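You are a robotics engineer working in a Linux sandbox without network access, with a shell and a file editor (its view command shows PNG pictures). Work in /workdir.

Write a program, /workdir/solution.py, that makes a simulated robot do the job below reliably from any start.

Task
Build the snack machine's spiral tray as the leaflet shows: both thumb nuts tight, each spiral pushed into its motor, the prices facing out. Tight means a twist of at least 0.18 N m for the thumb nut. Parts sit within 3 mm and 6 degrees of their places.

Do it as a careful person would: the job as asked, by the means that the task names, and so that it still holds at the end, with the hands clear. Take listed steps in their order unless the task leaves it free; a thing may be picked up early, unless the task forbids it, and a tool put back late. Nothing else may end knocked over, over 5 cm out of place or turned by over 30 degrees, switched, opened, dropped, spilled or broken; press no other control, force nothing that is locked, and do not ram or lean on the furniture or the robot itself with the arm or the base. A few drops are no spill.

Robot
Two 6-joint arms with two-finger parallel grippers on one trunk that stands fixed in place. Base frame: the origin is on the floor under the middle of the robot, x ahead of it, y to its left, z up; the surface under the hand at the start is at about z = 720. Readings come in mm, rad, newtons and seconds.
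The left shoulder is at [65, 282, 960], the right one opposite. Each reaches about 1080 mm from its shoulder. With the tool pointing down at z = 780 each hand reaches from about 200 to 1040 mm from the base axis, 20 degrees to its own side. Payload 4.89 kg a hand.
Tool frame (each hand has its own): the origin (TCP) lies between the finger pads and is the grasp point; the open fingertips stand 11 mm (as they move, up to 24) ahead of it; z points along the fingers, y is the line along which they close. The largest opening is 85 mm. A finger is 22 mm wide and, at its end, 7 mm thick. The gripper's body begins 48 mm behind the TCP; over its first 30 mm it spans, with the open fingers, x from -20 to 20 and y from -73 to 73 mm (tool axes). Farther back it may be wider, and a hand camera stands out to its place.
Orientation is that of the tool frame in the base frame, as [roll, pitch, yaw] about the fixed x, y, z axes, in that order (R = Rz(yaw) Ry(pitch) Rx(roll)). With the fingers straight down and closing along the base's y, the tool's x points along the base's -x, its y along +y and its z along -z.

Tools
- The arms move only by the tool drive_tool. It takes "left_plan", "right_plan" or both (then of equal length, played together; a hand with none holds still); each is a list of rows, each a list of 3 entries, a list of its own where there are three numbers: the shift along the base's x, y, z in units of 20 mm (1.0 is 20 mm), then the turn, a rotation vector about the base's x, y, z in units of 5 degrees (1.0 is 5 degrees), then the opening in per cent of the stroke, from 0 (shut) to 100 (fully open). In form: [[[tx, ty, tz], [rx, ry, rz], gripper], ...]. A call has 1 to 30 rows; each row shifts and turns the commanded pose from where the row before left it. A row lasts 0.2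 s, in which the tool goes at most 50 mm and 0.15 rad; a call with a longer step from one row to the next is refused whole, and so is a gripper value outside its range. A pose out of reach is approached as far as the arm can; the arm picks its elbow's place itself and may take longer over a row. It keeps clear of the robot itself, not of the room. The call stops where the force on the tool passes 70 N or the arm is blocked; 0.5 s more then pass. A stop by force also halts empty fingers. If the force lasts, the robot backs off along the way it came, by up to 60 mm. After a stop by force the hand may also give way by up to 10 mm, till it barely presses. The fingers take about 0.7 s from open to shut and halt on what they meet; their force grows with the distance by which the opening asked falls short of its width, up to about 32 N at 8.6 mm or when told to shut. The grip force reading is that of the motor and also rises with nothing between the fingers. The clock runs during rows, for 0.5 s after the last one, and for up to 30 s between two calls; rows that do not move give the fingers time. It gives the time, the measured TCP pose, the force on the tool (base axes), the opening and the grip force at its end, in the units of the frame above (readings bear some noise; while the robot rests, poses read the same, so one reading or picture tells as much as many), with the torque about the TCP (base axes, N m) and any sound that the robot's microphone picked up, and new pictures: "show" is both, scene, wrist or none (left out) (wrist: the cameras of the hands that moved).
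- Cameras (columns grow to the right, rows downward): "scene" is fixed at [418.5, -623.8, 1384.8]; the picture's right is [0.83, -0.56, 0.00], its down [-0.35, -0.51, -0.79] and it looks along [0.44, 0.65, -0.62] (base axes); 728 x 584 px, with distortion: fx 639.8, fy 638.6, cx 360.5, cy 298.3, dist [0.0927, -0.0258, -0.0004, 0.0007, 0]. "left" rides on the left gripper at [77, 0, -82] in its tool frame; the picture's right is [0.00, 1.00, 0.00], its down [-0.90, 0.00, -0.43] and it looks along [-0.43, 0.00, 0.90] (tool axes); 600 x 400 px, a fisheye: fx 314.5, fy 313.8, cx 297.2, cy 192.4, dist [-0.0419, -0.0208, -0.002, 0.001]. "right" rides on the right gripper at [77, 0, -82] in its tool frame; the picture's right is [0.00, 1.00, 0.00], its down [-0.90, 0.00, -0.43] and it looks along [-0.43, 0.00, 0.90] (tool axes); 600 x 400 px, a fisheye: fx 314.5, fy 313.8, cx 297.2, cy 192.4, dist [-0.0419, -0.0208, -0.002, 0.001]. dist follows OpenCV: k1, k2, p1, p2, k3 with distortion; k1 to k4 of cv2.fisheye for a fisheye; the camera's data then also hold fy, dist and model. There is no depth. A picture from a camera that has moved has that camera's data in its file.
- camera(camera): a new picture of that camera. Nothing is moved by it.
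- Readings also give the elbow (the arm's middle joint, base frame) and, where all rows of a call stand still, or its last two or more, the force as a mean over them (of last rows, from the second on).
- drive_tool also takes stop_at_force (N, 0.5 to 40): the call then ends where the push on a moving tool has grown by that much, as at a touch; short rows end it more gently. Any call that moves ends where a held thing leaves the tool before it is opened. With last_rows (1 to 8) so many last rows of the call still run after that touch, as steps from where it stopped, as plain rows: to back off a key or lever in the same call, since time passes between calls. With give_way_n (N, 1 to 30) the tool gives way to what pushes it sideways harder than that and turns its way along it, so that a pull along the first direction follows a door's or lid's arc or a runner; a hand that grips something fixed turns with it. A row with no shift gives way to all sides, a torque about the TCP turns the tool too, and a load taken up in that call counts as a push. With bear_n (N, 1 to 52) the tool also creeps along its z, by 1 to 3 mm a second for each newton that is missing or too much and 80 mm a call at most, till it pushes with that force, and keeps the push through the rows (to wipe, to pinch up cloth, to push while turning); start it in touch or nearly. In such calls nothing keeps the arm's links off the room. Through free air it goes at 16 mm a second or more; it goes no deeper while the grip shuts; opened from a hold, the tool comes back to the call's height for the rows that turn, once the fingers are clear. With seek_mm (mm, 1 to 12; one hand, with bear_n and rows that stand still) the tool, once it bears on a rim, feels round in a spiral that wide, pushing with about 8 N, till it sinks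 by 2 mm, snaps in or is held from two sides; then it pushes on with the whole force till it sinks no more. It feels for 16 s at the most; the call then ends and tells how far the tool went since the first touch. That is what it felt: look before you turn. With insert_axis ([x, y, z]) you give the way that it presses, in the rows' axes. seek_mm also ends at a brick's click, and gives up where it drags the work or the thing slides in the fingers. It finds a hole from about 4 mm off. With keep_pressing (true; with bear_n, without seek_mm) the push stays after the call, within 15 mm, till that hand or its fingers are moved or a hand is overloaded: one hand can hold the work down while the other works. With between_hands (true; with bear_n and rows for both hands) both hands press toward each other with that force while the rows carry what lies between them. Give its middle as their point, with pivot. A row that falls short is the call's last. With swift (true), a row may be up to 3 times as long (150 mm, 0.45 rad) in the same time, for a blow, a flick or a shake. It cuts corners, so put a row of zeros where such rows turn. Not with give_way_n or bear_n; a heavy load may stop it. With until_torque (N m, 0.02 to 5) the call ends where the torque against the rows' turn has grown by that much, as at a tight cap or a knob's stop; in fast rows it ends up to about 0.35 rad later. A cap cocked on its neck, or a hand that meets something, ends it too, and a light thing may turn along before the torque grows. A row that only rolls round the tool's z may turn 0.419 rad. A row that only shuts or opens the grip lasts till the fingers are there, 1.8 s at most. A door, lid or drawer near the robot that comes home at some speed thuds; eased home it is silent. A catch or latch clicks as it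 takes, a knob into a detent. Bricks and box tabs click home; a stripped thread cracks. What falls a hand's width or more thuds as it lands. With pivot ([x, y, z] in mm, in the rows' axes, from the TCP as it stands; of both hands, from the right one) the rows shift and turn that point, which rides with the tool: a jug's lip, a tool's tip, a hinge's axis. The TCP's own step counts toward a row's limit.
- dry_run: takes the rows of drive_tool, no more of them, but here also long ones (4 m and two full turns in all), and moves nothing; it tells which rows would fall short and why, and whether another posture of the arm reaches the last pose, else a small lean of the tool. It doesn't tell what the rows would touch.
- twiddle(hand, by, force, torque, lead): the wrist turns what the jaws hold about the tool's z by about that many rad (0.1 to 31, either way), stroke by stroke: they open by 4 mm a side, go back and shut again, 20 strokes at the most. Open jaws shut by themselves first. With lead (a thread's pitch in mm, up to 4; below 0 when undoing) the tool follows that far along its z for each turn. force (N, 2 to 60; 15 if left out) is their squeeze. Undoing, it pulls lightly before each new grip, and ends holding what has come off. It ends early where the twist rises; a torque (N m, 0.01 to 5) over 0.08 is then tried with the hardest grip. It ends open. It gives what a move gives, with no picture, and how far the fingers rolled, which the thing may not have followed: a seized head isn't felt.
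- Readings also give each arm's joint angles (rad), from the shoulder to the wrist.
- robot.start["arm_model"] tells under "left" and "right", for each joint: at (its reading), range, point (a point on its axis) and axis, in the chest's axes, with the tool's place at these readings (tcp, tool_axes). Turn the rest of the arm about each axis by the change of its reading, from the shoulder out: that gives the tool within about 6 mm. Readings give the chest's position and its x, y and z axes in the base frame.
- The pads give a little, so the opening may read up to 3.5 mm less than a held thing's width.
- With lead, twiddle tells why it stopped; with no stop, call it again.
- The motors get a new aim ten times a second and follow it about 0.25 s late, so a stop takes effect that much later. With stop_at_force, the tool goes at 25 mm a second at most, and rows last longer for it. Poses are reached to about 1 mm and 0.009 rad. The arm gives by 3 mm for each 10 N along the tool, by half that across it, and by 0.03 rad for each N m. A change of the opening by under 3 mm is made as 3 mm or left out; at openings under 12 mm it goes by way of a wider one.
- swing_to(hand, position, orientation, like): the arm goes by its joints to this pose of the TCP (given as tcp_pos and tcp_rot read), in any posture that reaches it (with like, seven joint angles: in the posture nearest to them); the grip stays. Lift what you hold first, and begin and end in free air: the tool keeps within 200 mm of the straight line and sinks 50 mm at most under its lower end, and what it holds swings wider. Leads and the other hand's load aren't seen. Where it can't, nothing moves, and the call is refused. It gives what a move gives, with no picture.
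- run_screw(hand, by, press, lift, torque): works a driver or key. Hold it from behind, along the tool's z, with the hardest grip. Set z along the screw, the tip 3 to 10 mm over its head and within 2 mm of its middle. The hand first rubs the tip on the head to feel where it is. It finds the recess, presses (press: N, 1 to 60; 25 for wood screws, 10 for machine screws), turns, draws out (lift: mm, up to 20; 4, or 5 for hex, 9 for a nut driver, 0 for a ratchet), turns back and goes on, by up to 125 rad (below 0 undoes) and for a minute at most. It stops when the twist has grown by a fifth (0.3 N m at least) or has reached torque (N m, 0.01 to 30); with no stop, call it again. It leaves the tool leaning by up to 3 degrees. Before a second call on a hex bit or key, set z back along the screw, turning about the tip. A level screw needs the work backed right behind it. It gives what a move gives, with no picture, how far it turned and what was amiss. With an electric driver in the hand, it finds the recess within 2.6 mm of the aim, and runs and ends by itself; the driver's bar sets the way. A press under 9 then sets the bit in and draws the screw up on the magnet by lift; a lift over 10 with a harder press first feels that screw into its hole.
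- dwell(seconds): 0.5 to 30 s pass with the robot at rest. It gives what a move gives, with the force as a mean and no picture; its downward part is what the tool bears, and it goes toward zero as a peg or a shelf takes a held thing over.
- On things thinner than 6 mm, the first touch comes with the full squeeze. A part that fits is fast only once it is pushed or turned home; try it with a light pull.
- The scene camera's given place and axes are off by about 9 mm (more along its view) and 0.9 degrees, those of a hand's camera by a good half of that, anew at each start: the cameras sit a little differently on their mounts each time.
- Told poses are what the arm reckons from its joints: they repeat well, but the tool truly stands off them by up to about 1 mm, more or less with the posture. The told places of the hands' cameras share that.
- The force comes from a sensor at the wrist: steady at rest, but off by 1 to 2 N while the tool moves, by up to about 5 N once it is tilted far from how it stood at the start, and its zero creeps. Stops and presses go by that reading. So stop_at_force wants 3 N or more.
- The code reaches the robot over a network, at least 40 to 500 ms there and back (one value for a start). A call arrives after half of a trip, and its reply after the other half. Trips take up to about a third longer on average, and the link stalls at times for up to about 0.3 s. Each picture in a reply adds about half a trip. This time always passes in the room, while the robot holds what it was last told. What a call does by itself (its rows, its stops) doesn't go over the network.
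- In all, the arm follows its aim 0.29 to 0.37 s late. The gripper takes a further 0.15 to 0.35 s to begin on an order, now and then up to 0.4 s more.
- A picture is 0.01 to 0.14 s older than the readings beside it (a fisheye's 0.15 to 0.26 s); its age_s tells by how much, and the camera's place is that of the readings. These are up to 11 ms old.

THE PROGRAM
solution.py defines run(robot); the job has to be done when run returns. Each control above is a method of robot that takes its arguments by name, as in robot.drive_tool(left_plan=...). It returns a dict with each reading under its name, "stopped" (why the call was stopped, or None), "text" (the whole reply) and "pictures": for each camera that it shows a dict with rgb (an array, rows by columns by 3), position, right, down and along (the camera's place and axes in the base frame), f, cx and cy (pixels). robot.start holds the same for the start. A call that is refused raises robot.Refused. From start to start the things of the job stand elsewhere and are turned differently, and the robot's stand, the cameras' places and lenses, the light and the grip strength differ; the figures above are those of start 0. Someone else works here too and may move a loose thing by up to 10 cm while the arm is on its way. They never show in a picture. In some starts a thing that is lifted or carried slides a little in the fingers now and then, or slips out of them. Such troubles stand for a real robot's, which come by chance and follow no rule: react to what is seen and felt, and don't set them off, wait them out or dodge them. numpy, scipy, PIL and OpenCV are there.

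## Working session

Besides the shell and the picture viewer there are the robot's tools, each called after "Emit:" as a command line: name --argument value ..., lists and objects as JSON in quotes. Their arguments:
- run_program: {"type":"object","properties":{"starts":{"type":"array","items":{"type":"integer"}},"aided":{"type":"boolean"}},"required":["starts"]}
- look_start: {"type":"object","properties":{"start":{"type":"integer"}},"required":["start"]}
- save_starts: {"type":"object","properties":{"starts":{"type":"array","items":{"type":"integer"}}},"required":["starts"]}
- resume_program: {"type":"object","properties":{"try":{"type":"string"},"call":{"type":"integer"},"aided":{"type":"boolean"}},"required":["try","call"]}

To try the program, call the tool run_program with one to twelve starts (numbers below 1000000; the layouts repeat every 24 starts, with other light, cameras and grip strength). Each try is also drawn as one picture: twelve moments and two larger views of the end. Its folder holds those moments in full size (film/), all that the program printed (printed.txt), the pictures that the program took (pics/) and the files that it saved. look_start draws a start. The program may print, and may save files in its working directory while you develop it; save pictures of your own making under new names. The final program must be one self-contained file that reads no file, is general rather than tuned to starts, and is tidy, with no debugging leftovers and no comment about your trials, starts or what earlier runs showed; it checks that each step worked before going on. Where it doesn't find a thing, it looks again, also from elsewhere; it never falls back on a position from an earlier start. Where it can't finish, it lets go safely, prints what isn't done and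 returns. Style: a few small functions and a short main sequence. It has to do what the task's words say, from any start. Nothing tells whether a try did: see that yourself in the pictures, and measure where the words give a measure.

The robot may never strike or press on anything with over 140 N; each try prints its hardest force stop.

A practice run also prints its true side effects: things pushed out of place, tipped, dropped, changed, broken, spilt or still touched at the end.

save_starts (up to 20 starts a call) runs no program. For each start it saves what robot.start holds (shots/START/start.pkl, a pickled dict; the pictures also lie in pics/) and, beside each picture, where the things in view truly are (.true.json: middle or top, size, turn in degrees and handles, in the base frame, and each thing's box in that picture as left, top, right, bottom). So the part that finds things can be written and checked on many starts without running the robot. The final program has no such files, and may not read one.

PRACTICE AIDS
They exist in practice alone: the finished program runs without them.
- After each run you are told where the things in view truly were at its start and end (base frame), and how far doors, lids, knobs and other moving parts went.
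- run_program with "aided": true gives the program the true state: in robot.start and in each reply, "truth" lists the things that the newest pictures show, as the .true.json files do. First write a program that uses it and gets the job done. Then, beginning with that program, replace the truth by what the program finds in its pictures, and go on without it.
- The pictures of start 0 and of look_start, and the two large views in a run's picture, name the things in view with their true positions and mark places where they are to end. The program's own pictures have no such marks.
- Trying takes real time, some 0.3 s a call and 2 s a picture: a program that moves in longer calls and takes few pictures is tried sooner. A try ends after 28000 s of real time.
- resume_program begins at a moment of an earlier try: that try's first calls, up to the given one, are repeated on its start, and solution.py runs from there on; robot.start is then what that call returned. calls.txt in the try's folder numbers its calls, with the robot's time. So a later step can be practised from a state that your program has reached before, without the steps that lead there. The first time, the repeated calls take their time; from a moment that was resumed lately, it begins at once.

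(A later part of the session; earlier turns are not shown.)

```bash
cd /workdir && cat dev/p4_job.py
```

```text
# ---------------------------------------------------------------- choosing grasps

LIFT = 60.0       # how far the hand goes straight down to a thing and up from it
REGRASP = 5.0     # the cost of setting a thing down on the way
HANDOVER = 8.0    # the cost of passing it to the other hand
PEG = 21.0        # how far a spiral is pushed along its lane
HUB = 61.5        # where along a spiral the pads hold both its hub and its wire
TILTS = 0, 15, -15, 28, -28, 38, -38, 45, -45, 55, -55    # of the hand about the line along which it closes
LEANS = 0, 8, -8, 17, -17, 24, -24, 30, -30               # of the jaws round a spiral
ROLLS = np.array([0, 16, -16, 30, -30, 45, -45])          # that one carry can give to a spiral
MEETING = pose((640, 0, 1000), yaw=-35)


@dataclass
class Hop:
    """One carry: the grasp is the tool in the thing's frame, the goal lies in the tray's frame."""
    cost: float = np.inf
    arm: Arm = None
    grasp: np.ndarray = None
    width: float = 0.0
    goal: np.ndarray = None
    onward: 'Hop' = None    # the other hand's part, if the thing changes hands
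    askew: float = 0.0      # by how many degrees the jaws turn the thing on the table as they shut


def closings(thing):
    """The directions along which the jaws can close on the thing, with its width."""
    axes, size = thing.pose[:3, :3].T, thing.kind.size
    ways = list(zip(axes, size))
    if thing.kind is SPIRAL:
        level = unit(np.cross(Z, axes[0]))
        ways = [(Rotation.from_rotvec(lean * axes[0], degrees=True).apply(level), size[1]) for lean in LEANS]
    if thing.kind is NUT:
        ways += [(unit(axes[0] + sign * axes[1]), size[0]) for sign in (1, -1)]
    return [(sign * axis, width) for axis, width in ways for sign in (1, -1) if width < 60 and abs(axis[2]) < 0.87]


def spots_along(thing, along, closing):
    """Where the pads may hold the thing, measured from its middle along a direction, with the cost."""
    if thing.kind is SPIRAL:
        # Away from the hub, each pad has to meet the wire well inside its edges.
        turns = np.arctan2(*(closing @ thing.pose[:3, 2:0:-1])) / (2 * np.pi)
        wire = PITCH * (0.5 + (turns + 0.23) % 0.5)
        return [(x * along @ thing.pose[:3, 0], cost) for x, cost in ((HUB, 0), (wire, 2), (wire - 1.5 * PITCH, 2))]
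    length = abs(along @ thing.pose[:3, :3]) @ thing.kind.size
    shares = (0,) if thing.kind is NUT else (0, 0.18, -0.18, 0.33, -0.33) + (0.45, -0.45) * bool(thing.kind.holder)
    return [(s * length, 12 * s ** 2 + abs(s) * length / 60) for s in shares if abs(s) * length < 55]


def grasps(thing):
    """All grasps of the thing as it lies, the plainest first: cost, tool in its frame, width."""
    kind, found, back = thing.kind, [], inv(thing.pose)
    for y, width in closings(thing):
        along, frame = unit(np.cross(Z, y)), thing.pose.copy()
        frame[:3, :3] = np.column_stack([along, y, np.cross(along, y)])
        points = apply(inv(frame), thing.points())
        plain = 2 * abs(y[2]) + 1.5 * (kind in TAGS.values() and width == kind.size.min())
        for aside, spot_cost in spots_along(thing, along, y):
            depths = points[abs(points[:, 0] - aside) < 5, 2]
            top, bites = depths.min(), kind.bites + (np.ptp(depths) - 1,) * bool(np.ptp(depths) < min(kind.bites))
            for tilt, (rank, bite) in product(TILTS, enumerate(bites)):
                sine, cosine = abs(np.sin(np.radians(tilt))), np.cos(np.radians(tilt))
                tips = top + bite - 11 * sine
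                grip = top + 25 if kind is SPIRAL else max(tips - 9 * cosine, top + 2)
                ahead = (tips - grip) / cosine - fingertip(width)
                tool = frame @ pose((aside, 0, grip), pitch=tilt) @ pose(ahead * Z)
                cost = plain + spot_cost + rank + (tilt / (28 if bite > 8 else 14)) ** 2
                found.append((cost, back @ tool, width))
    return sorted(found, key=lambda grasp: grasp[0])


def strain(arm, thing, grasp, width, obstacles):
    """How awkward a grasp is for the arm: infinite if out of reach or in the way of things."""
    tool = thing.pose @ grasp
    if tool[2, 2] > -0.45 or not (arm.reaches(tool) and arm.reaches(backed(tool, LIFT))):
        return np.inf
    room = clearance(arm, tool, width + SPARE, obstacles, thing.points()[:, 2].min())
    stretch, roll, _ = arm.posture(tool)
    awkward = max(0, stretch - 785) / 15 + 0.05 * abs(roll) + 2 * abs(tool[2, 1])
    return np.inf if room < 0.8 else 4 / min(room, 10) + awkward


def nearby(obstacles, frame):
    """The obstacles that a hand can meet at that place."""
    return obstacles[norm(obstacles[:, :2] - frame[:2, 3], axis=1) < 150 + 2 * (obstacles[:, 2] - TABLE)]


def holds_on(bench, thing, obstacles):
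    """Yields the grasps that an arm can make on the thing, the plainest first, each after its plain cost."""
    obstacles = nearby(obstacles, thing.pose)
    for plain, grasp, width in grasps(thing):
        if distance(apply(inv(grasp), thing.kind.skin), hand_boxes(width)[6:]) > 2:
            tried = 3 * sum(apart(tool, thing.pose @ grasp) < 5 for tool in bench.misses)
            for arm in bench.arms:
                if (cost := plain + tried + strain(arm, thing, grasp, width, obstacles)) < np.inf:
                    yield plain, Hop(cost, arm, grasp, width)


def pushes(thing, grasp):
    """Whether the thing can be pushed home in that grasp: a spiral needs a hold near its hub."""
    return thing.kind is not SPIRAL or grasp[0, 3] > HUB - 25


def best_hop(bench, thing, goals, obstacles):
    """The cheapest carry to one of the goals; each comes with the cost of what is left after it."""
    best, least, there = Hop(), min(left for _, left in goals), {}
    for plain, hold in holds_on(bench, thing, obstacles):
        if plain + least + 0.8 > best.cost:
            break
        for goal, left in goals:
            if hold.cost + left + 0.4 < best.cost and (left or pushes(thing, hold.grasp)):
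                placed, key = Thing(thing.kind, bench.tray.pose @ goal), tuple(goal[:2, 3])
                there[key] = there[key] if key in there else nearby(obstacles, placed.pose)
                cost = hold.cost + left + strain(hold.arm, placed, hold.grasp, hold.width, there[key])
                best = replace(hold, cost=cost, goal=goal) if cost < best.cost else best
    return best


def meeting(give, take):
    """The thing's pose for a handover: between the arms, with both hands leaning alike."""
    across = give.arm.sign * unit(take.grasp[:3, 2] - give.grasp[:3, 2])
    ahead = unit(np.cross(give.grasp[:3, 2] + take.grasp[:3, 2] - 0.05 * give.grasp[:3, 0], across))
    frame = MEETING.copy()
    frame[:3, :3] = MEETING[:3, :3] @ [ahead, across, np.cross(ahead, across)]
    return frame


def can_meet(give, take):
    frame = meeting(give, take)
    return all(one.arm.reaches(frame @ one.grasp) and distance(
        apply(inv(other.grasp) @ one.grasp @ pose(-back * Z), hand_kind(one.width + SPARE).skin),
        hand_boxes(other.width + SPARE)) > 5 for back in (0, 12, 24) for one, other in ((give, take), (take, give)))


def best_handover(bench, thing, goals, obstacles):
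    """The cheapest carry to one of the goals in which the thing changes hands."""
    gives = [hold for _, hold in islice(holds_on(bench, thing, obstacles), 100)]
    takes = [replace(hold, cost=hold.cost + left, goal=goal) for goal, left in goals
             for _, hold in islice(holds_on(bench, Thing(thing.kind, bench.tray.pose @ goal), obstacles), 100)
             if left or pushes(thing, hold.grasp)]
    pairs = [(give, take) for give, take in product(gives, takes)
             if give.arm is not take.arm and give.grasp[:3, 2] @ take.grasp[:3, 2] < 0.6]
    for give, take in sorted(pairs, key=lambda pair: pair[0].cost + pair[1].cost)[:5000]:
        if can_meet(give, take):
            return replace(give, cost=give.cost + HANDOVER + take.cost, goal=take.goal, onward=take)
    return Hop()


def roll_of(frame):
    return np.degrees(np.arctan2(*frame[2, 1:3]))


def ways_to_sit(thing, seat, any_roll=4):
    """The poses in which the thing fits the seat. A spiral may keep a roll of up to so many degrees."""
    if thing.kind is SPIRAL and abs(roll_of(thing.pose)) <= any_roll:
        return [seat @ pose(roll=roll_of(thing.pose))]
    return [seat @ twin for twin in thing.kind.twins]


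def stopovers(bench, thing, seat, obstacles):
    """Free places in the tray where the thing can wait for another grasp."""
    kind = thing.kind
    if kind is SPIRAL:
        return [pose(-PEG * X) @ seat @ pose(roll=roll) for roll in np.r_[0, roll_of(thing.pose) + ROLLS]]
    if kind.holder:
        seats = [seat for other, seat in SEATS if (other.size == kind.size).all()]
        return [seat @ flip for seat in seats for flip in FLIPS[:2] if not any(
            norm(apply(bench.tray.pose, seat[:3, 3]) - t.pose[:3, 3]) < 20 for t in bench.things(thing)[1:])]
    up, lying = thing.pose[2, :3], [way for rest in kind.rests[1:] for way in (rest, rest.T)]
    rests = [UPRIGHT] + [rest for rest in lying if rest[2, :3] @ up > 0.7 * up[2] + 0.5]
    spots = [pose((x, y, FLOOR + kind.half_height(rest)), yaw) @ rest for rest in rests
             for x, y in ((-45, -112), (-45, 0), (-45, 112), (10, -75), (10, 75)) for yaw in range(0, 360, 45)]
    points = apply(inv(bench.tray.pose), nearby(obstacles, bench.tray.pose))
    return [spot for spot in spots if distance(apply(inv(spot), points), kind.boxes) > 4]


def route(bench, thing, seat, obstacles, stops=2):
    """One hand's next carry on the thing's way to its seat: straight there, or to a stopover."""
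    goals = [(way, 0.0) for way in ways_to_sit(thing, seat)]
    if thing.kind is SPIRAL:
        goals += [(spot, REGRASP + 3 + abs(roll_of(spot)) / 3) for spot in stopovers(bench, thing, seat, obstacles)]
        return best_hop(bench, thing, goals, obstacles)
    hop = best_hop(bench, thing, goals, obstacles)
    untried = stopovers(bench, thing, seat, obstacles) if stops and hop.cost > REGRASP + 3 else []
    while untried:
        hopes = [(spot, REGRASP + 3 + 12 * (spot[2, 2] < 0.5)) for spot in untried]
        hop = best_hop(bench, thing, goals + hopes, obstacles)
        if not any(hop.goal is spot for spot in untried):
            return hop
        untried = [spot for spot in untried if spot is not hop.goal]
        onward = route(bench, Thing(thing.kind, bench.tray.pose @ hop.goal), seat, obstacles, stops - 1)
        goals.append((hop.goal, REGRASP + onward.cost))
        if onward.cost < 3 + 12 * (hop.goal[2, 2] < 0.5) + 2:
            break
    return best_hop(bench, thing, goals, obstacles) if len(goals) > 1 else hop


def plan(bench, thing, seat):
    """The best next carry. A thing that has fallen over may be passed from hand to hand to right it."""
    obstacles = bench.obstacles(thing)
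    hops = [route(bench, thing, seat, obstacles)]
    for askew in (10, -10, 20, -20, 30, -30, 40, -40) * (thing.kind is MOTOR):
        if not hops[0].arm:
            hops[0] = replace(route(bench, Thing(MOTOR, turned(thing.pose, askew)), seat, obstacles), askew=askew)
    if hops[0].cost > (HANDOVER + 4 if thing.pose[2, 2] < 0.9 and thing.kind is not SPIRAL else 3 * HANDOVER):
        goals = [(way, 0.0) for way in ways_to_sit(thing, seat)]
        goals += [(spot, REGRASP + 3) for spot in stopovers(bench, thing, seat, obstacles) if spot[2, 2] > 0.99][:8]
        hops.append(best_handover(bench, thing, goals, obstacles))
    return min(hops, key=lambda hop: hop.cost)


# ---------------------------------------------------------------- handling

NEAREST = 570.0    # nothing is drawn nearer to the robot than this
# How freely a fit may move a held thing, in the tool's axes: as it was taken, and after a slide.
GRIPPED, SLIDING = (0.08, 1, 0.02, 0.001, 0.001, 0.002), (4, 1, 4, 0.003, 0.15, 0.003)


def close_in(arm, tool, depth, back=Z):
    """Lowers the open hand over a thing, minding the last part of the way."""
    arm.settle(pose((depth + 6) * back) @ tool)
    if arm.feel(offset(arm.tool, tool)[:3] @ back * back, 8, stride=4) > 1.5:
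        raise Trouble('something is in the way of the fingers')


def grip(thing, hop, back):
    """Takes hold of the thing, coming from that side. Returns its pose in the tool's frame."""
    arm, aimed = hop.arm, inv(hop.grasp)
    close_in(arm, thing.pose @ hop.grasp, thing.kind.bites[0], back)
    # Jaws that shut on nothing would push their tips into the table.
    for opening in (hop.width - 10, 0) if hop.width > 20 else (0,):
        arm.jaws(opening)
        if abs(arm.gap - hop.width + 1) > 2 + hop.width / 20:
            raise Trouble(f'the jaws missed the {thing.kind.name}')
    arm.load = apply(aimed, corners(thing.kind.boxes))
    return nudged(aimed, offset(aimed, inv(arm.tool) @ thing.pose) * [1, 0, 1, 0, 1, 0])


def pick(bench, thing, hop):
    """Finds the thing once more from above and grips it. Returns its pose in the tool's frame."""
    arm, tool = hop.arm, turned(thing.pose, hop.askew) @ hop.grasp
    arm.opening = hop.width + SPARE + abs(hop.askew) * 0.6
    bench.bring(arm, backed(tool, LIFT))
    seen, score = judge([arm.shoot()], thing, (3, 3, 0.05, 0.001, 0.001, 0.02), bench.things(thing), (1.5, 3))
    if score < DOUBTFUL - 0.05:
        raise Trouble(f'the {thing.kind.name} has been moved')
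    # Where a divider ends is seen better from its sides.
    thing.pose = seen.pose @ pose((inv(seen.pose) @ thing.pose)[0, 3] * X * (thing.kind is DIVIDER))
    thing.pose = turned(thing.pose, hop.askew)
    return grip(thing, hop, upward(tool))


def in_hand(thing, hop, held, shots, trust=0.15):
    """The held thing as the shots show it: as it was gripped, unless it is seen to have slid."""
    arm = hop.arm
    if not arm.holds(hop.width):
        raise Trouble(f'the {thing.kind.name} slipped out')
    axes = arm.tool[:3, :3]
    seen, share = fit(shots, Thing(thing.kind, arm.tool @ held), GRIPPED, axes=axes, slack=2)
    slides = [pose(12 * Z, pitch=turn) @ pose((drop - 12) * Z) for drop in (0, 5, 10) for turn in (0, 10, -10)]
    fits = [fit(shots, Thing(thing.kind, arm.tool @ slide @ held), SLIDING, axes=axes, slack=slack)
            for slide in (slides if share < 0.5 else slides[:1]) for slack in (1, 3)]
    slid, better = max(fits, key=lambda f: f[1] - 0.006 * apart(seen.pose, f[0].pose))
    return slid if better > share + trust else seen


def hand_over(bench, thing, hop, held):
    """Passes the thing to the other hand in free air. Returns its pose in that hand's frame."""
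    giver, taker, frame = hop.arm, hop.onward.arm, meeting(hop, hop.onward)
    bench.bring(giver, frame @ hop.grasp)
    tool, bench.active, taker.opening = frame @ hop.onward.grasp, None, hop.onward.width + SPARE
    leaving = taker
    try:
        taker.move(tool @ pose(-150 * Z), tool @ pose(-LIFT * Z))
        seen = in_hand(thing, hop, held, [giver.shoot(), taker.shoot()], 0.05)
        held = grip(seen, hop.onward, -(seen.pose @ hop.onward.grasp)[:3, 2])
        leaving = giver
        return held
    finally:
        leaving.jaws(leaving.gap + SPARE)
        leaving.move(leaving.tool @ pose(-LIFT * Z), leaving.tool @ pose(-150 * Z), stride=20)


def sight(bench, thing, hop, held, trust=0.15):
    """Measures the tray and the held thing in one picture. Returns the thing's pose in the tool."""
    shots = [hop.arm.shoot()]
    seen = in_hand(thing, hop, held, shots, trust)
    bench.follow_tray(shots, [seen])
    return inv(hop.arm.tool) @ seen.pose


def sink(arm, goal, depth):
    """Lowers the held thing into its seat, feeling for it from the rim. True if it went home."""
    arm.settle(raised(goal, depth + 10))
    arm.feel((goal[2, 3] - 6 - arm.tool[2, 3]) * Z, 8 if depth else 4)
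    if depth and arm.tool[2, 3] - goal[2, 3] > depth / 2:
        arm.seek()
    return arm.tool[2, 3] - goal[2, 3] < max(depth - 4, 5)


def plug(arm, along):
    """Pushes the peg of the spiral that lies in its lane into the motor. True if it went home."""
    arm.rise(0.8)
    start = arm.tool
    if arm.feel((PEG + 12) * along, 7, stride=1.0) < 17:
        return True
    arm.move(start, stride=10)
    return False


def unplug(bench, thing, arm):
    """Draws a gripped spiral back along its lane if its peg is in a motor or under the bar."""
    beyond = apply(inv(bench.tray.pose), thing.points())[:, 0].max() - 74
    if thing.kind is SPIRAL and lies_on(bench.tray, thing) and beyond > 0:
        arm.move(pose(-beyond * bench.tray.pose[:3, 0]) @ arm.tool, stride=4)


def place(bench, thing, hop, gripped, seated):
    """Carries the gripped thing to the hop's goal and sets it in."""
    arm, kind = hop.arm, thing.kind
    depth = kind.depth if seated or kind.holder else 0
    plugged = seated and kind is SPIRAL
    landing = pose(-PEG * X * plugged) @ hop.goal
    bench.bring(arm, raised(bench.tray.pose @ landing @ inv(gripped), LIFT + 20))
    held = sight(bench, thing, hop, gripped)
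    for trust in (0.15, 0, 0.3, 0):
        arm.move(raised(bench.tray.pose @ landing @ inv(held), depth + 12), stride=20)
        held = sight(bench, thing, hop, gripped, trust)
        home = sink(arm, bench.tray.pose @ landing @ inv(held), depth)
        if plug(arm, bench.tray.pose[:3, 0]) if plugged else home:
            thing.pose = bench.tray.pose @ hop.goal
            return
    raise Trouble(f'the {kind.name} does not go in')


def let_go(arm, width):
    arm.jaws(width + SPARE)
    arm.move(backed(arm.tool, LIFT), stride=20)


def whereabouts(bench, thing, lost, goal):
    """Where to look first for a thing that left the fingers at that pose."""
    if norm((lost - bench.tray.pose @ goal)[:2, 3]) < 20:
        return bench.tray.pose @ goal
    return pose((*(lost - thing.pose)[:2, 3], 0)) @ thing.pose


def put_down(bench, thing, hop, held, origin):
    """After trouble: takes the thing back to the tool pose where it was gripped, if it is still held."""
    arm = hop.arm
    arm.jaws(0)
    if arm.holds(hop.width) and origin is not None:
        arm.rise(20)
        bench.bring(arm, backed(origin, LIFT))
        sink(arm, origin, 25 if thing.kind.holder and abs(thing.pose[2, 2]) > 0.9 else 0)
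    else:
        thing.pose = whereabouts(bench, thing, arm.tool @ held, hop.goal)


def carry(bench, thing, hop, seated):
    """Makes one hop. A thing that cannot be set in goes back to where it came from."""
    tool, held = thing.pose @ hop.grasp, None
    try:
        held = pick(bench, thing, hop)
        unplug(bench, thing, hop.arm)
        origin = hop.arm.tool
        bench.loose.remove(thing)
        hop.arm.move(raised(origin, LIFT) if thing.kind is SPIRAL else backed(origin, LIFT), stride=20)
        if hop.onward:
            held, hop, origin = hand_over(bench, thing, hop, held), hop.onward, None
        place(bench, thing, hop, held, seated)
    except Trouble:
        bench.misses += [tool, tool @ pose(yaw=180)]
        if thing not in bench.loose:
            put_down(bench, thing, hop, held, origin)
        raise
    finally:
        bench.loose = [t for t in bench.loose if t is not thing] + [thing]
        let_go(hop.arm, hop.width)


def roomier(thing, obstacles):
    """The level shift that leaves the thing the least crowded, and well on the table."""
    def crowding(shift):
        local = [apply(inv(thing.pose), obstacles - share * shift) for share in (0.3, 0.6, 1)]
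        return sum(np.exp(-gaps(points, thing.kind.boxes) / 6).sum() for points in local)

    shifts = [apply(pose(yaw=yaw), 30 * X) for yaw in range(0, 360, 20)]
    return sorted((s for s in shifts if s[0] > -1 or thing.pose[0, 3] + s[0] > NEAREST), key=crowding)


def ways_to_shove(bench, thing):
    """Yields an arm, its tool with the shut fingertips on the thing, and a shift into more room."""
    obstacles, points = nearby(bench.obstacles(thing), thing.pose), thing.points()
    length = thing.pose[:3, thing.kind.size.argmax()] * thing.kind.size.max()
    tops = [np.r_[spot[:2], points[norm((points - spot)[:, :2], axis=1) < 10, 2].max() + fingertip(0)]
            for spot in thing.pose[:3, 3] + np.outer((0, 0.25, -0.25), length)]
    for shift, top in product(roomier(thing, obstacles)[:6], tops):
        tools = [(arm, pose(top, yaw) @ DOWN) for arm, yaw in product(bench.arms, range(0, 360, 30))]
        rooms = [min(clearance(arm, pose(share * shift) @ tool, 0, obstacles) for share in (0, 0.5, 1))
                 * arm.reaches(pose(shift + LIFT * Z) @ tool) for arm, tool in tools]
        if max(rooms) > 1.5:
            yield *tools[np.argmax(rooms)], shift


def shove(bench, thing):
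    """Drags a thing that the jaws cannot get at into more room."""
    if (way := next(ways_to_shove(bench, thing), None)) is None:
        raise Trouble(f'the {thing.kind.name} is out of reach')
    arm, tool, shift = way
    arm.opening = 0
    bench.bring(arm, raised(tool, LIFT))
    arm.settle(raised(tool, 8))
    arm.feel(-16 * Z, 4)
    arm.drive([np.r_[shift / 10, 0, 0, 0]] * 10, bear_n=6)
    arm.rise(LIFT)
    thing.pose = pose(shift) @ thing.pose


# ---------------------------------------------------------------- the job

STEPS = ([(MOTOR, pose((95, y, 34))) for y in LANES.values()],
         [(BAR, pose((95, 0, 68)))],
         [(NUT, pose((95, y, 87.5))) for y in STUDS],
         [(SPIRAL, pose((0.7, y, 31))) for y in LANES.values()],
         [(DIVIDER, pose((-12, y, 32))) for y in CLIPS],
         [(TAGS[colour], pose((-108, y, 22))) for colour, y in LANES.items()])
SEATS = list(chain(*STEPS))
# How far off its seat a thing may seem (mm and rad).
PLAY = {NUT: (3, 3, 8, 0.1, 0.1, 1), SPIRAL: (2.3, 2.5, 2.5, 0.11, 0.06, 0.06)}
TIGHT_NUT = 81.5    # the height of its middle


def sits(bench, thing, seat):
    """Whether the thing was seen in that seat, the right way round."""
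    allowed = PLAY.get(thing.kind, (2.6, 2.6, 2.2, 0.06, 0.06, 0.06))
    seen = inv(bench.tray.pose) @ thing.pose
    return any((abs(offset(way, seen)) < allowed).all() for way in ways_to_sit(thing, seat))


def persist(bench, step, *details):
    """Does a step. After any trouble it looks over the table again and begins the step anew."""
    for attempt in range(7):
        try:
            if attempt:
                bench.survey(20 * (attempt % 3 - 1))
            return step(bench, *details)
        except Trouble as trouble:
            print(f'Trouble: {trouble}.')
    raise Trouble('the same step failed again and again')


def install(bench, kind, seat, fitting=True):
    """Brings a loose thing of a kind into the seat, hop by hop, and sees that it is there."""
    target = apply(bench.tray.pose, seat[:3, 3])
    things = sorted((t for t in bench.loose if t.kind is kind), key=lambda t: norm(t.pose[:3, 3] - target))
    for thing in things:
        for hops in range(7):
            bench.examine(thing)
            # A spiral that keeps rolling back goes in as it lies.
            aim = seat if hops < 4 else ways_to_sit(thing, seat, 180)[0]
            if sits(bench, thing, aim):
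                return thing
            hop = plan(bench, thing, aim)
            if hop.arm:
                carry(bench, thing, hop, fitting and norm(hop.goal[:3, 3] - seat[:3, 3]) < 1)
            elif thing is things[-1] or lies_on(bench.tray, thing):
                shove(bench, thing)
            else:
                break
    raise Trouble(f'there is no {kind.name} that can be brought to its place')


def free_shift(bench):
    """The way over the table that brings the tray nearest without its meeting anything."""
    points = bench.obstacles(bench.tray)
    local = apply(inv(bench.tray.pose), points)
    points = points[(abs(local[:, :2]) > TRAY.size[:2] / 2).any(1)]
    room = apply(bench.tray.pose, corners(TRAY.boxes[:1]))[:, 0].min() - NEAREST
    shifts = [np.array([-x, y, 0.0]) for x in np.arange(room, 15, -10) for y in range(-40, 41, 10)]
    outline = np.array([block((*TRAY.size[:2], 200))])
    margin = min(10, distance(apply(inv(bench.tray.pose), points), outline) - 0.5)
    for shift in sorted(shifts, key=lambda s: s[0] + 0.7 * abs(s[1])):
        if all(distance(apply(inv(bench.tray.pose), points - share * shift), outline) > margin
               for share in np.linspace(1, 0.1, 10)):
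            return shift
    return None


def drag_tray(bench, shift):
    """Slides the tray by its nearest middle clip, with the fingers against the walls behind that."""
    arm, width = bench.arms[0], 10.2
    outward = bench.tray.pose[0, 0] > 0
    handle = pose((-89.5 if outward else 65, 0, FLOOR + 2.5 + fingertip(width)), 0 if outward else 180) @ DOWN
    arm.opening = width + SPARE
    bench.bring(arm, raised(bench.tray.pose @ handle, LIFT + 30))
    bench.follow_tray([arm.shoot()])
    try:
        close_in(arm, bench.tray.pose @ handle, 20)
        arm.jaws(0)
        left = arm.feel(shift, 35, stride=5)
        bench.shift_tray(pose(shift - left * unit(shift)) @ bench.tray.pose)
        arm.move(pose(4 * -unit(shift)) @ arm.tool)
    finally:
        let_go(arm, width)
    bench.follow_tray(bench.look_at(bench.tray, [Z]))


def fetch_tray(bench):
    """Draws the tray toward the robot, so that the left hand reaches straight down all over it."""
    spots = [pose((x, y, 150)) @ DOWN for x in (-108, 95) for y in (-112, 112)]
    if any(bench.arms[0].posture(bench.tray.pose @ spot)[0] > 785 for spot in spots):
        install(bench, BAR, pose((0, 0, FLOOR + 6)), fitting=False)
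        if (shift := free_shift(bench)) is not None:
            drag_tray(bench, shift)


def tighten(bench, nut, seat):
    """Runs the nut down its stud until the twist rises, and sees that it has come down."""
    for _ in range(3):
        spot = pose(apply(bench.tray.pose, (*seat[:2, 3], 0))[:3] * [1, 1, 0] + nut.pose[2, 3] * Z)
        tools = [raised(spot, fingertip(28) - 1.5) @ twin @ DOWN for twin in NUT.twins]
        arm = min(bench.arms, key=lambda arm: arm.posture(tools[0])[0])
        tool = min(tools, key=lambda tool: abs(arm.posture(tool)[1]))
        arm.opening = 28 + SPARE
        bench.bring(arm, raised(tool, LIFT))
        close_in(arm, tool, 12)
        for _ in range(6):
            stopped = arm.read(arm.robot.twiddle(hand=arm.side, by=31, force=15, torque=0.3, lead=1.0))
            if stopped:
                break
        arm.opening = arm.gap
        arm.rise(LIFT)
        bench.examine(nut)
        if 'twist' in (stopped or '') and apply(inv(bench.tray.pose), nut.pose[:3, 3])[2] < TIGHT_NUT + 2:
            return
    raise Trouble('a thumb nut does not come tight')


def fit_part(bench, kind, seat):
    thing = install(bench, kind, seat)
    if kind is NUT:
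        tighten(bench, thing, seat)
    elif kind is not SPIRAL:
        thing.pose = bench.tray.pose @ seat
    bench.loose.remove(thing)
    bench.fitted.append(thing)


def empty_seats(bench, seats=SEATS):
    return [(kind, seat) for kind, seat in seats if not any(
        t.kind is kind and norm((bench.tray.pose @ seat - t.pose)[:3, 3]) < 10 for t in bench.fitted)]


def inspect(bench):
    """Looks at the finished tray. Parts in its lanes that have left their seats count as loose again."""
    shots = bench.look_at(bench.tray, [Z + 0.5 * side for side in (X, Y, -X, -Y)])
    bench.follow_tray(shots)
    for thing in [t for t in bench.fitted if t.kind not in (MOTOR, BAR, NUT)]:
        seen, score = judge(shots, thing, LEANING, bench.things(thing), (1, 2))
        if score < DOUBTFUL or norm(offset(thing.pose, seen.pose)[:3]) > 3:
            thing.pose = seen.pose if score > LIKELY else thing.pose
            bench.fitted.remove(thing)
            bench.loose.append(thing)


def prepare(bench):
    persist(bench, Bench.survey)
    persist(bench, fetch_tray)


def build(bench):
    for _ in range(3):
        for step in STEPS:
            # From left to right: the seats that both hands reach stay free the longest, as stopovers.
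            for kind, seat in sorted(empty_seats(bench, step), key=lambda s: -(bench.tray.pose @ s[1])[1, 3]):
                persist(bench, fit_part, kind, seat)
        persist(bench, inspect)
        if not empty_seats(bench):
            return
    raise Trouble('parts keep leaving their seats')


def withdraw(bench):
    for arm in bench.arms:
        try:
            bench.fly(arm, arm.park)
        except (Trouble, arm.robot.Refused) as trouble:
            print(f'Not parked: {trouble}.')


def run(robot):
    bench = Bench(robot)
    try:
        prepare(bench)
        build(bench)
        print('The tray is built.')
    except (Trouble, robot.Refused) as trouble:
        print(f'Not done: {trouble}. Still to fit:', ', '.join(kind.name for kind, _ in empty_seats(bench)))
    withdraw(bench)
```

```bash
cd /workdir && cat dev/p3_arms.py
```

```text
# ---------------------------------------------------------------- the arms

DOWN, CAMERA = pose(pitch=180), np.array([77, 0, -82])
OPEN, SPARE = 85.0, 9.0    # the widest opening; how much wider than a thing the jaws open


class Trouble(Exception):
    """A step did not work."""


class Arm:
    def __init__(self, robot, side):
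        self.robot, self.side, self.sign = robot, side, 1 if side == 'left' else -1
        self.base = np.array([60, 420 * self.sign, 960])
        self.park = pose((450, 500 * self.sign, 1000)) @ DOWN
        self.mount, self.opening = UPRIGHT, OPEN
        self.load = np.zeros((1, 3))    # the corners of the held thing, in the tool's frame
        self.read(robot.start)

    def read(self, reply):
        self.tool = pose(reply[self.side + '_tcp_pos'], *np.degrees(reply[self.side + '_tcp_rot'])[::-1])
        self.gap = reply[self.side + '_finger_gap']
        return reply['stopped']

    def posture(self, tool):
        """For a tool pose: how far the arm stretches, the hand's roll, and the wrist's joints."""
        centre = tool[:3, 3] - 242 * tool[:3, 2] - self.base
        heading = np.arctan2(centre[1], centre[0]) + self.sign * np.arcsin(134 / max(134, norm(centre[:2])))
        across = np.array([-np.sin(heading), np.cos(heading), 0])
        link = unit(np.cross(tool[:3, 2], across))
        joints = centre - np.array([0 * link, 100 * link, 100 * link + 134 * self.sign * -across])
        return norm(joints[2]), np.arctan2(-link @ tool[:3, 1], -link @ tool[:3, 0]), joints + self.base

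    def reaches(self, tool):
        stretch, roll, _ = self.posture(tool)
        return stretch < 808 and abs(roll) < 2.9

    def path(self, start, goal, count):
        """Poses on the straight way, turning the way round that the wrist can follow."""
        rolls = np.linspace(self.posture(start)[1], self.posture(goal)[1], count + 1)
        for share, roll in zip(np.linspace(0, 1, count + 1), rolls):
            frame = start + share * (goal - start)
            z = unit(frame[:3, 2])
            y = unit(np.cross(z, X))
            frame[:3, :3] = np.column_stack([np.cross(y, z), y, z])
            yield frame @ pose(yaw=np.degrees(self.posture(frame)[1] - roll))

    def hang(self, start, goal):
        """How far the hand and its load reach under the TCP on the way between two poses."""
        points = np.vstack([corners(hand_boxes(self.gap)), self.load])
        return max(-(points @ frame[2, :3]).min() for frame in self.path(start, goal, 12))

    def steps(self, start, goal, stride):
        turn = max(norm(offset(*pair)[3:]) for pair in pairwise(self.path(start, goal, 8)))
        count = np.ceil(max(8 * turn / 0.12, norm(offset(start, goal)[:3]) / stride) - 0.001)
        return [offset(*pair) for pair in pairwise(self.path(start, goal, int(count)))]

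    def drive(self, steps, **options):
        """Plays the steps as rows. Returns why the arm was stopped, if it was."""
        rows = [[list(s[:3] / 20), list(np.degrees(s[3:]) / 5), self.opening / OPEN * 100] for s in steps]
        for first in range(0, len(rows), 30):
            reply = self.robot.drive_tool(**{self.side + '_plan': rows[first:first + 30]}, **options)
            if self.read(reply):
                return reply['stopped']
        return None

    def move(self, *way, stride=40):
        """Goes through free air by these poses and comes to rest."""
        steps = [step for pair in pairwise((self.tool, *way)) for step in self.steps(*pair, stride)]
        stopped = self.drive(steps + [np.zeros(6)] * 2)
        if stopped or norm(offset(self.tool, way[-1])[:3]) > 12:
            raise Trouble(f'the {self.side} arm did not arrive ({stopped})')

    def settle(self, goal):
        """Goes to the pose and takes out what the arm misses it by."""
        self.move(goal, stride=15)
        for _ in range(4):
            miss = offset(self.tool, goal)
            if norm(miss * [1, 1, 0.3, 30, 30, 60]) < 0.35:
                break
            self.drive([0.6 * miss, np.zeros(6)])

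    def feel(self, shift, force, stride=2.0):
        """Shifts the tool until it touches something. Returns how much of the way is left."""
        start, count = self.tool, int(norm(shift) / stride) + 1
        self.drive([np.r_[shift / count, 0, 0, 0]] * count, stop_at_force=force)
        return norm(shift) - offset(start, self.tool)[:3] @ unit(shift)

    def seek(self):
        """Feels round for the hole on whose rim the held thing bears."""
        self.drive([np.zeros(6)] * 2, bear_n=8, seek_mm=3, insert_axis=[0, 0, -1])

    def jaws(self, opening):
        self.opening, self.load = min(opening, OPEN), self.load * (opening == 0)
        self.drive([np.zeros(6)])

    def holds(self, width):
        return self.opening == 0 and self.gap > width / 2

    def rise(self, height):
        self.move(raised(self.tool, height), stride=20)

    def shoot(self):
        picture = self.robot.camera(camera=self.side)['pictures'][self.side]
        return Shot(picture, self.tool, self.gap, self.mount)


def upward(tool):
    """The steepest way along the faces of the pads."""
    return unit(Z - tool[2, 1] * tool[:3, 1])


def backed(tool, length):
    return pose(length * upward(tool)) @ tool


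def clearance(arm, tool, opening, obstacles, ground=TABLE):
    """How far the hand and the wrist stay from the obstacle points, up to 20 mm; 0 if under the ground."""
    back = inv(tool)
    joints = apply(back, arm.posture(tool)[2])
    boxes = np.vstack([hand_boxes(opening), [block((100, 100, 100), joint) for joint in joints]])
    if apply(tool, corners(boxes))[:, 2].min() < ground:
        return 0.0
    points, room = apply(back, obstacles), 20.0
    for group in (boxes[:6], boxes[6:11], boxes[11:]):
        near = ((points > group.min((0, 1)) - room) & (points < group.max((0, 1)) + room)).all(1)
        room = min(room, distance(points[near], group))
    return room


# ---------------------------------------------------------------- the table and what is on it

PARTS = {BAR: 1, DIVIDER: 3, **{tag: 1 for tag in TAGS.values()}, MOTOR: 4, NUT: 2, SPIRAL: 4}
SURVEY = {'left': [(640, 200), (780, 170), (640, 400), (720, 560), (880, 400), (900, 560)],
          'right': [(640, -60), (640, -300), (760, -180), (880, -90), (900, -330)]}
SIGHT_LINES = [np.array([-x, y, 1]) for x, y in ((0.18, 0), (0.53, 0), (0.27, 0.53), (0.27, -0.53))]
TRACKING, UNMOVED = (8, 8, 0.4, 0.001, 0.001, 0.05), (0.01, 0.01, 0.4, 0.001, 0.001, 0.0001)


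class Bench:
    """The two arms and what they have seen of the things on the table."""

    def __init__(self, robot):
        self.arms = [Arm(robot, side) for side in SURVEY]
        self.active = self.tray = self.leaflet = self.handled = None
        self.loose, self.fitted, self.racks = [], [], np.zeros((0, 3))
        self.refuted = []    # things that were not there at a closer look
        self.mishaps = []    # things as they were when there was trouble with them
        self.misses = []     # tool poses from which a carry failed

    def things(self, without=None):
        return [t for t in [self.tray, self.leaflet] + self.fitted + self.loose if t not in (None, without)]

    def obstacles(self, without=None):
        """Points on everything but the table top and the tray's floor, and under the fitted bar."""
        points = [t.points()[TRAY.skin[:, 2] > FLOOR] if t is self.tray else t.points() for t in self.things(without)]
        points += [apply(raised(t.pose, -drop), BAR.skin) for t in self.fitted if t.kind is BAR for drop in (16, 32)]
        return np.vstack(points + [self.racks])

    def way_out(self, arm, tool, height):
        """Poses that lead up to that height over the table and back from the leaflet."""
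        top = raised(tool, max(0, TABLE + height - tool[2, 3]))
        while arm.posture(top)[0] > 808:
            top[:2, 3] += 5 * unit(arm.base[:2] - top[:2, 3])
        if self.leaflet is None:
            return [top]
        beyond = max(0, apply(inv(self.leaflet.pose), top[:3, 3])[0] + max(90, norm(arm.load, axis=1).max() - 20))
        return [top, pose(-beyond * self.leaflet.pose[:3, 0]) @ top]

    def fly(self, arm, goal):
        height = max(130 if arm.opening else 175, 115 + arm.hang(arm.tool, goal))
        arm.move(*self.way_out(arm, arm.tool, height), *self.way_out(arm, goal, height)[::-1], goal)

    def bring(self, arm, goal):
        """Takes one arm to a pose in free air, with the other one out of its way."""
        if self.active is not arm:
            idle = self.arms[arm is self.arms[0]]
            self.fly(idle, idle.park)
            self.active = arm
        self.fly(arm, goal)

    def shoot_from(self, arm, tool):
        arm.opening = OPEN
        self.bring(arm, tool)
        return arm.shoot()

    def viewpoints(self, arm, target, heights):
        """Yields tool poses with the target in clear view, each with the way from it to the camera."""
        outward = np.degrees(np.arctan2(*(target - arm.base)[1::-1]))
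        leaflet = self.leaflet.points() if self.leaflet else np.zeros((0, 3))
        for yaw, lean, sight, height in product(range(0, 360, 45), (0, 30), SIGHT_LINES, heights):
            tool = pose(height * Z, outward, -lean) @ pose(yaw=yaw) @ DOWN
            eye, ray = apply(tool, CAMERA), tool[:3, :3] @ sight
            back = ray / ray[2] * (TABLE + eye[2] - target[2])
            tool[:3, 3] += target + back - eye
            if arm.reaches(tool) and clearance(arm, tool, OPEN, leaflet) > 15:
                yield tool, back

    def look_at(self, thing, sides):
        """Close shots of a thing, from as near to these directions as one of the arms gets."""
        target, others = thing.pose[:3, 3] + 0.6 * thing.kind.half_height(thing.pose) * Z, self.things(thing)

        def hidden(back):
            return any(shaded(*np.split(apply(inv(t.pose), [target + back, target]), 2), t.kind.boxes)[0]
                       for t in others)

        def choice(arm):
            views = [(tool, back, norm(back) / 100 + 0.15 * abs(arm.posture(tool)[1]) + 4 * (1 + tool[2, 2])
                      + 2 * hidden(back)) for tool, back in self.viewpoints(arm, target, (135, 200))]
            picks = [min(((cost - 8 * unit(back) @ unit(side), tool) for tool, back, cost in views),
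                         key=lambda v: v[0], default=(np.inf, None)) for side in sides]
            return sum(cost for cost, _ in picks) + 0.5 * (arm is not self.active), arm, picks

        cost, arm, picks = min(map(choice, self.arms), key=lambda c: c[0])
        return [self.shoot_from(arm, tool) for _, tool in picks if cost < np.inf]

    def load(self):
        return self.fitted + [thing for thing in self.loose if lies_on(self.tray, thing)]

    def shift_tray(self, frame):
        """Notes a new pose of the tray; what lies on it goes along."""
        for thing in self.load():
            thing.pose = frame @ inv(self.tray.pose) @ thing.pose
        self.tray.pose = frame

    def follow_tray(self, shots, held=()):
        """Measures the tray anew in shots that show it, or the motors and the bar fitted to it."""
        whole = copy(TRAY)
        whole.edges = np.vstack([TRAY.edges] + [moved(t.kind.edges, inv(self.tray.pose) @ t.pose)
                                                for t in self.fitted if t.kind in (MOTOR, BAR)])

        def track(guess, spread, slack):
            level = Thing(whole, pose((*guess.pose[:2, 3], TABLE), np.degrees(np.arctan2(*guess.pose[1::-1, 0]))))
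            load = [Thing(t.kind, level.pose @ inv(self.tray.pose) @ t.pose) for t in self.load()]
            return fit(shots, level, spread, [level, *load, *held], slack)

        still, near, far = (track(self.tray, *how) for how in ((UNMOVED, 1), (TRACKING, 3), (TRACKING, 9)))
        tray, share = far if far[1] > near[1] + 0.05 else near
        # One poor shot tells less about the tray than the earlier ones did.
        if len(shots) == 1 and share < min(0.65, still[1] + 0.08):
            tray = still[0]
        if share < 0.6:
            found, better = track(next(Overview(shots).guesses(TRAY, UPRIGHT)), TRACKING, 5)
            tray, share = (found, better) if better > share + 0.08 else (tray, share)
        if share < 0.36:
            raise Trouble('the tray is not where it was')
        self.shift_tray(tray.pose)

    def calibrate(self, arm, shots):
        """Finds the tray if need be, and how the arm's camera truly sits."""
        self.tray = self.tray or find_tray(shots)
        if self.tray is None:
            raise Trouble('the tray is not in view')
        views = list(self.viewpoints(arm, self.tray.pose[:3, 3], (180,)))
        for roll in (-1.5, 0, 1.5, 2.7):
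            tool = min(views, key=lambda v: abs(arm.posture(v[0])[1] - roll) + norm(v[1]) / 50 + 6 * v[0][2, 2])[0]
            shots = shots + [self.shoot_from(arm, tool)]
        points = apply(self.tray.pose, TRAY.edges[:, :3])
        mount, frame, residual = calibrate([s for s in shots if s.sees(points).mean() > 0.4], self.tray)
        if residual > 0.5:
            self.tray = None
            raise Trouble('the shots of the tray do not agree')
        arm.mount, self.tray.pose = mount, frame
        for shot in shots:
            shot.camera = shot.told @ mount
        return shots

    def wanted(self, kind):
        return PARTS[kind] - sum(t.kind is kind for t in self.fitted)

    def track_down(self, lost):
        """Looks closely all round the place of a mishap. Returns the shots and the likeliest pose."""
        shots = self.look_at(lost, [Z + 0.6 * side for side in (X, Y, -X, -Y)])
        others = [t for t in self.things(self.handled) if not among(t, [lost])]
        return shots, search(shots, lost, 110, others)[0]

    def survey(self, yaw=0):
        """Looks for the loose things all over the table, and closely where there were mishaps."""
        shots, expected = [], self.loose + [self.leaflet] * bool(self.leaflet)
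        for arm in sorted(self.arms, key=lambda arm: arm is not (self.active or self.arms[0])):
            own = []
            for spot in SURVEY[arm.side]:
                tool = pose((*spot, TABLE), yaw * arm.sign) @ DOWN
                own.append(self.shoot_from(arm, self.way_out(arm, tool, 265)[0]))
            shots += self.calibrate(arm, own) if arm.mount is UPRIGHT else own
        self.follow_tray(best_shots(shots, self.tray, self.load(), 3))
        if self.handled:
            self.mishaps = [t for t in self.mishaps if not among(t, [self.handled], 40)] + [copy(self.handled)]
        for lost in [t for t in self.mishaps if self.wanted(t.kind)][-3:]:
            close, found = self.track_down(lost)
            shots, expected = shots + close, [found] + expected
        overview = Overview(shots)
        self.leaflet = (detect(overview, LEAFLET, 1, [self.tray], expected) or [self.leaflet])[0]
        self.racks, self.loose = find_racks(overview, self.tray), []
        for kind in PARTS:
            self.loose += detect(overview, kind, self.wanted(kind), self.things(), expected, self.refuted)

    def examine(self, thing):
        """Looks at both broad sides of a thing, or else at its ends, to find how it lies and faces."""
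        axes = [thing.pose[:3, i] for i in np.argsort(thing.kind.size)]
        level = [unit(axis * [1, 1, 0]) for axis in axes if abs(axis[2]) < 0.8]
        self.handled, fits, shots = thing, [], []
        for side in (level[0] + 0.3 * level[-1], 0.5 * level[0] - 0.8 * level[-1]):
            pair = self.look_at(thing, [Z + 0.55 * side, Z - 0.55 * side])
            if lies_on(self.tray, thing):
                self.follow_tray(pair)
            fits.append(identify(pair, thing, self.things(thing)))
            shots += pair
            if fits[-1][1] > LIKELY:
                break
        else:
            found, score = search(shots, thing, 60, self.things(thing))
            fits.append((found, score / MARGIN))
        seen, score = max(fits, key=lambda f: f[1])
        if score < DOUBTFUL + 0.03:
            self.refuted.append(copy(thing))
            raise Trouble(f'the {thing.kind.name} is not where it was')
        thing.pose = seen.pose
```

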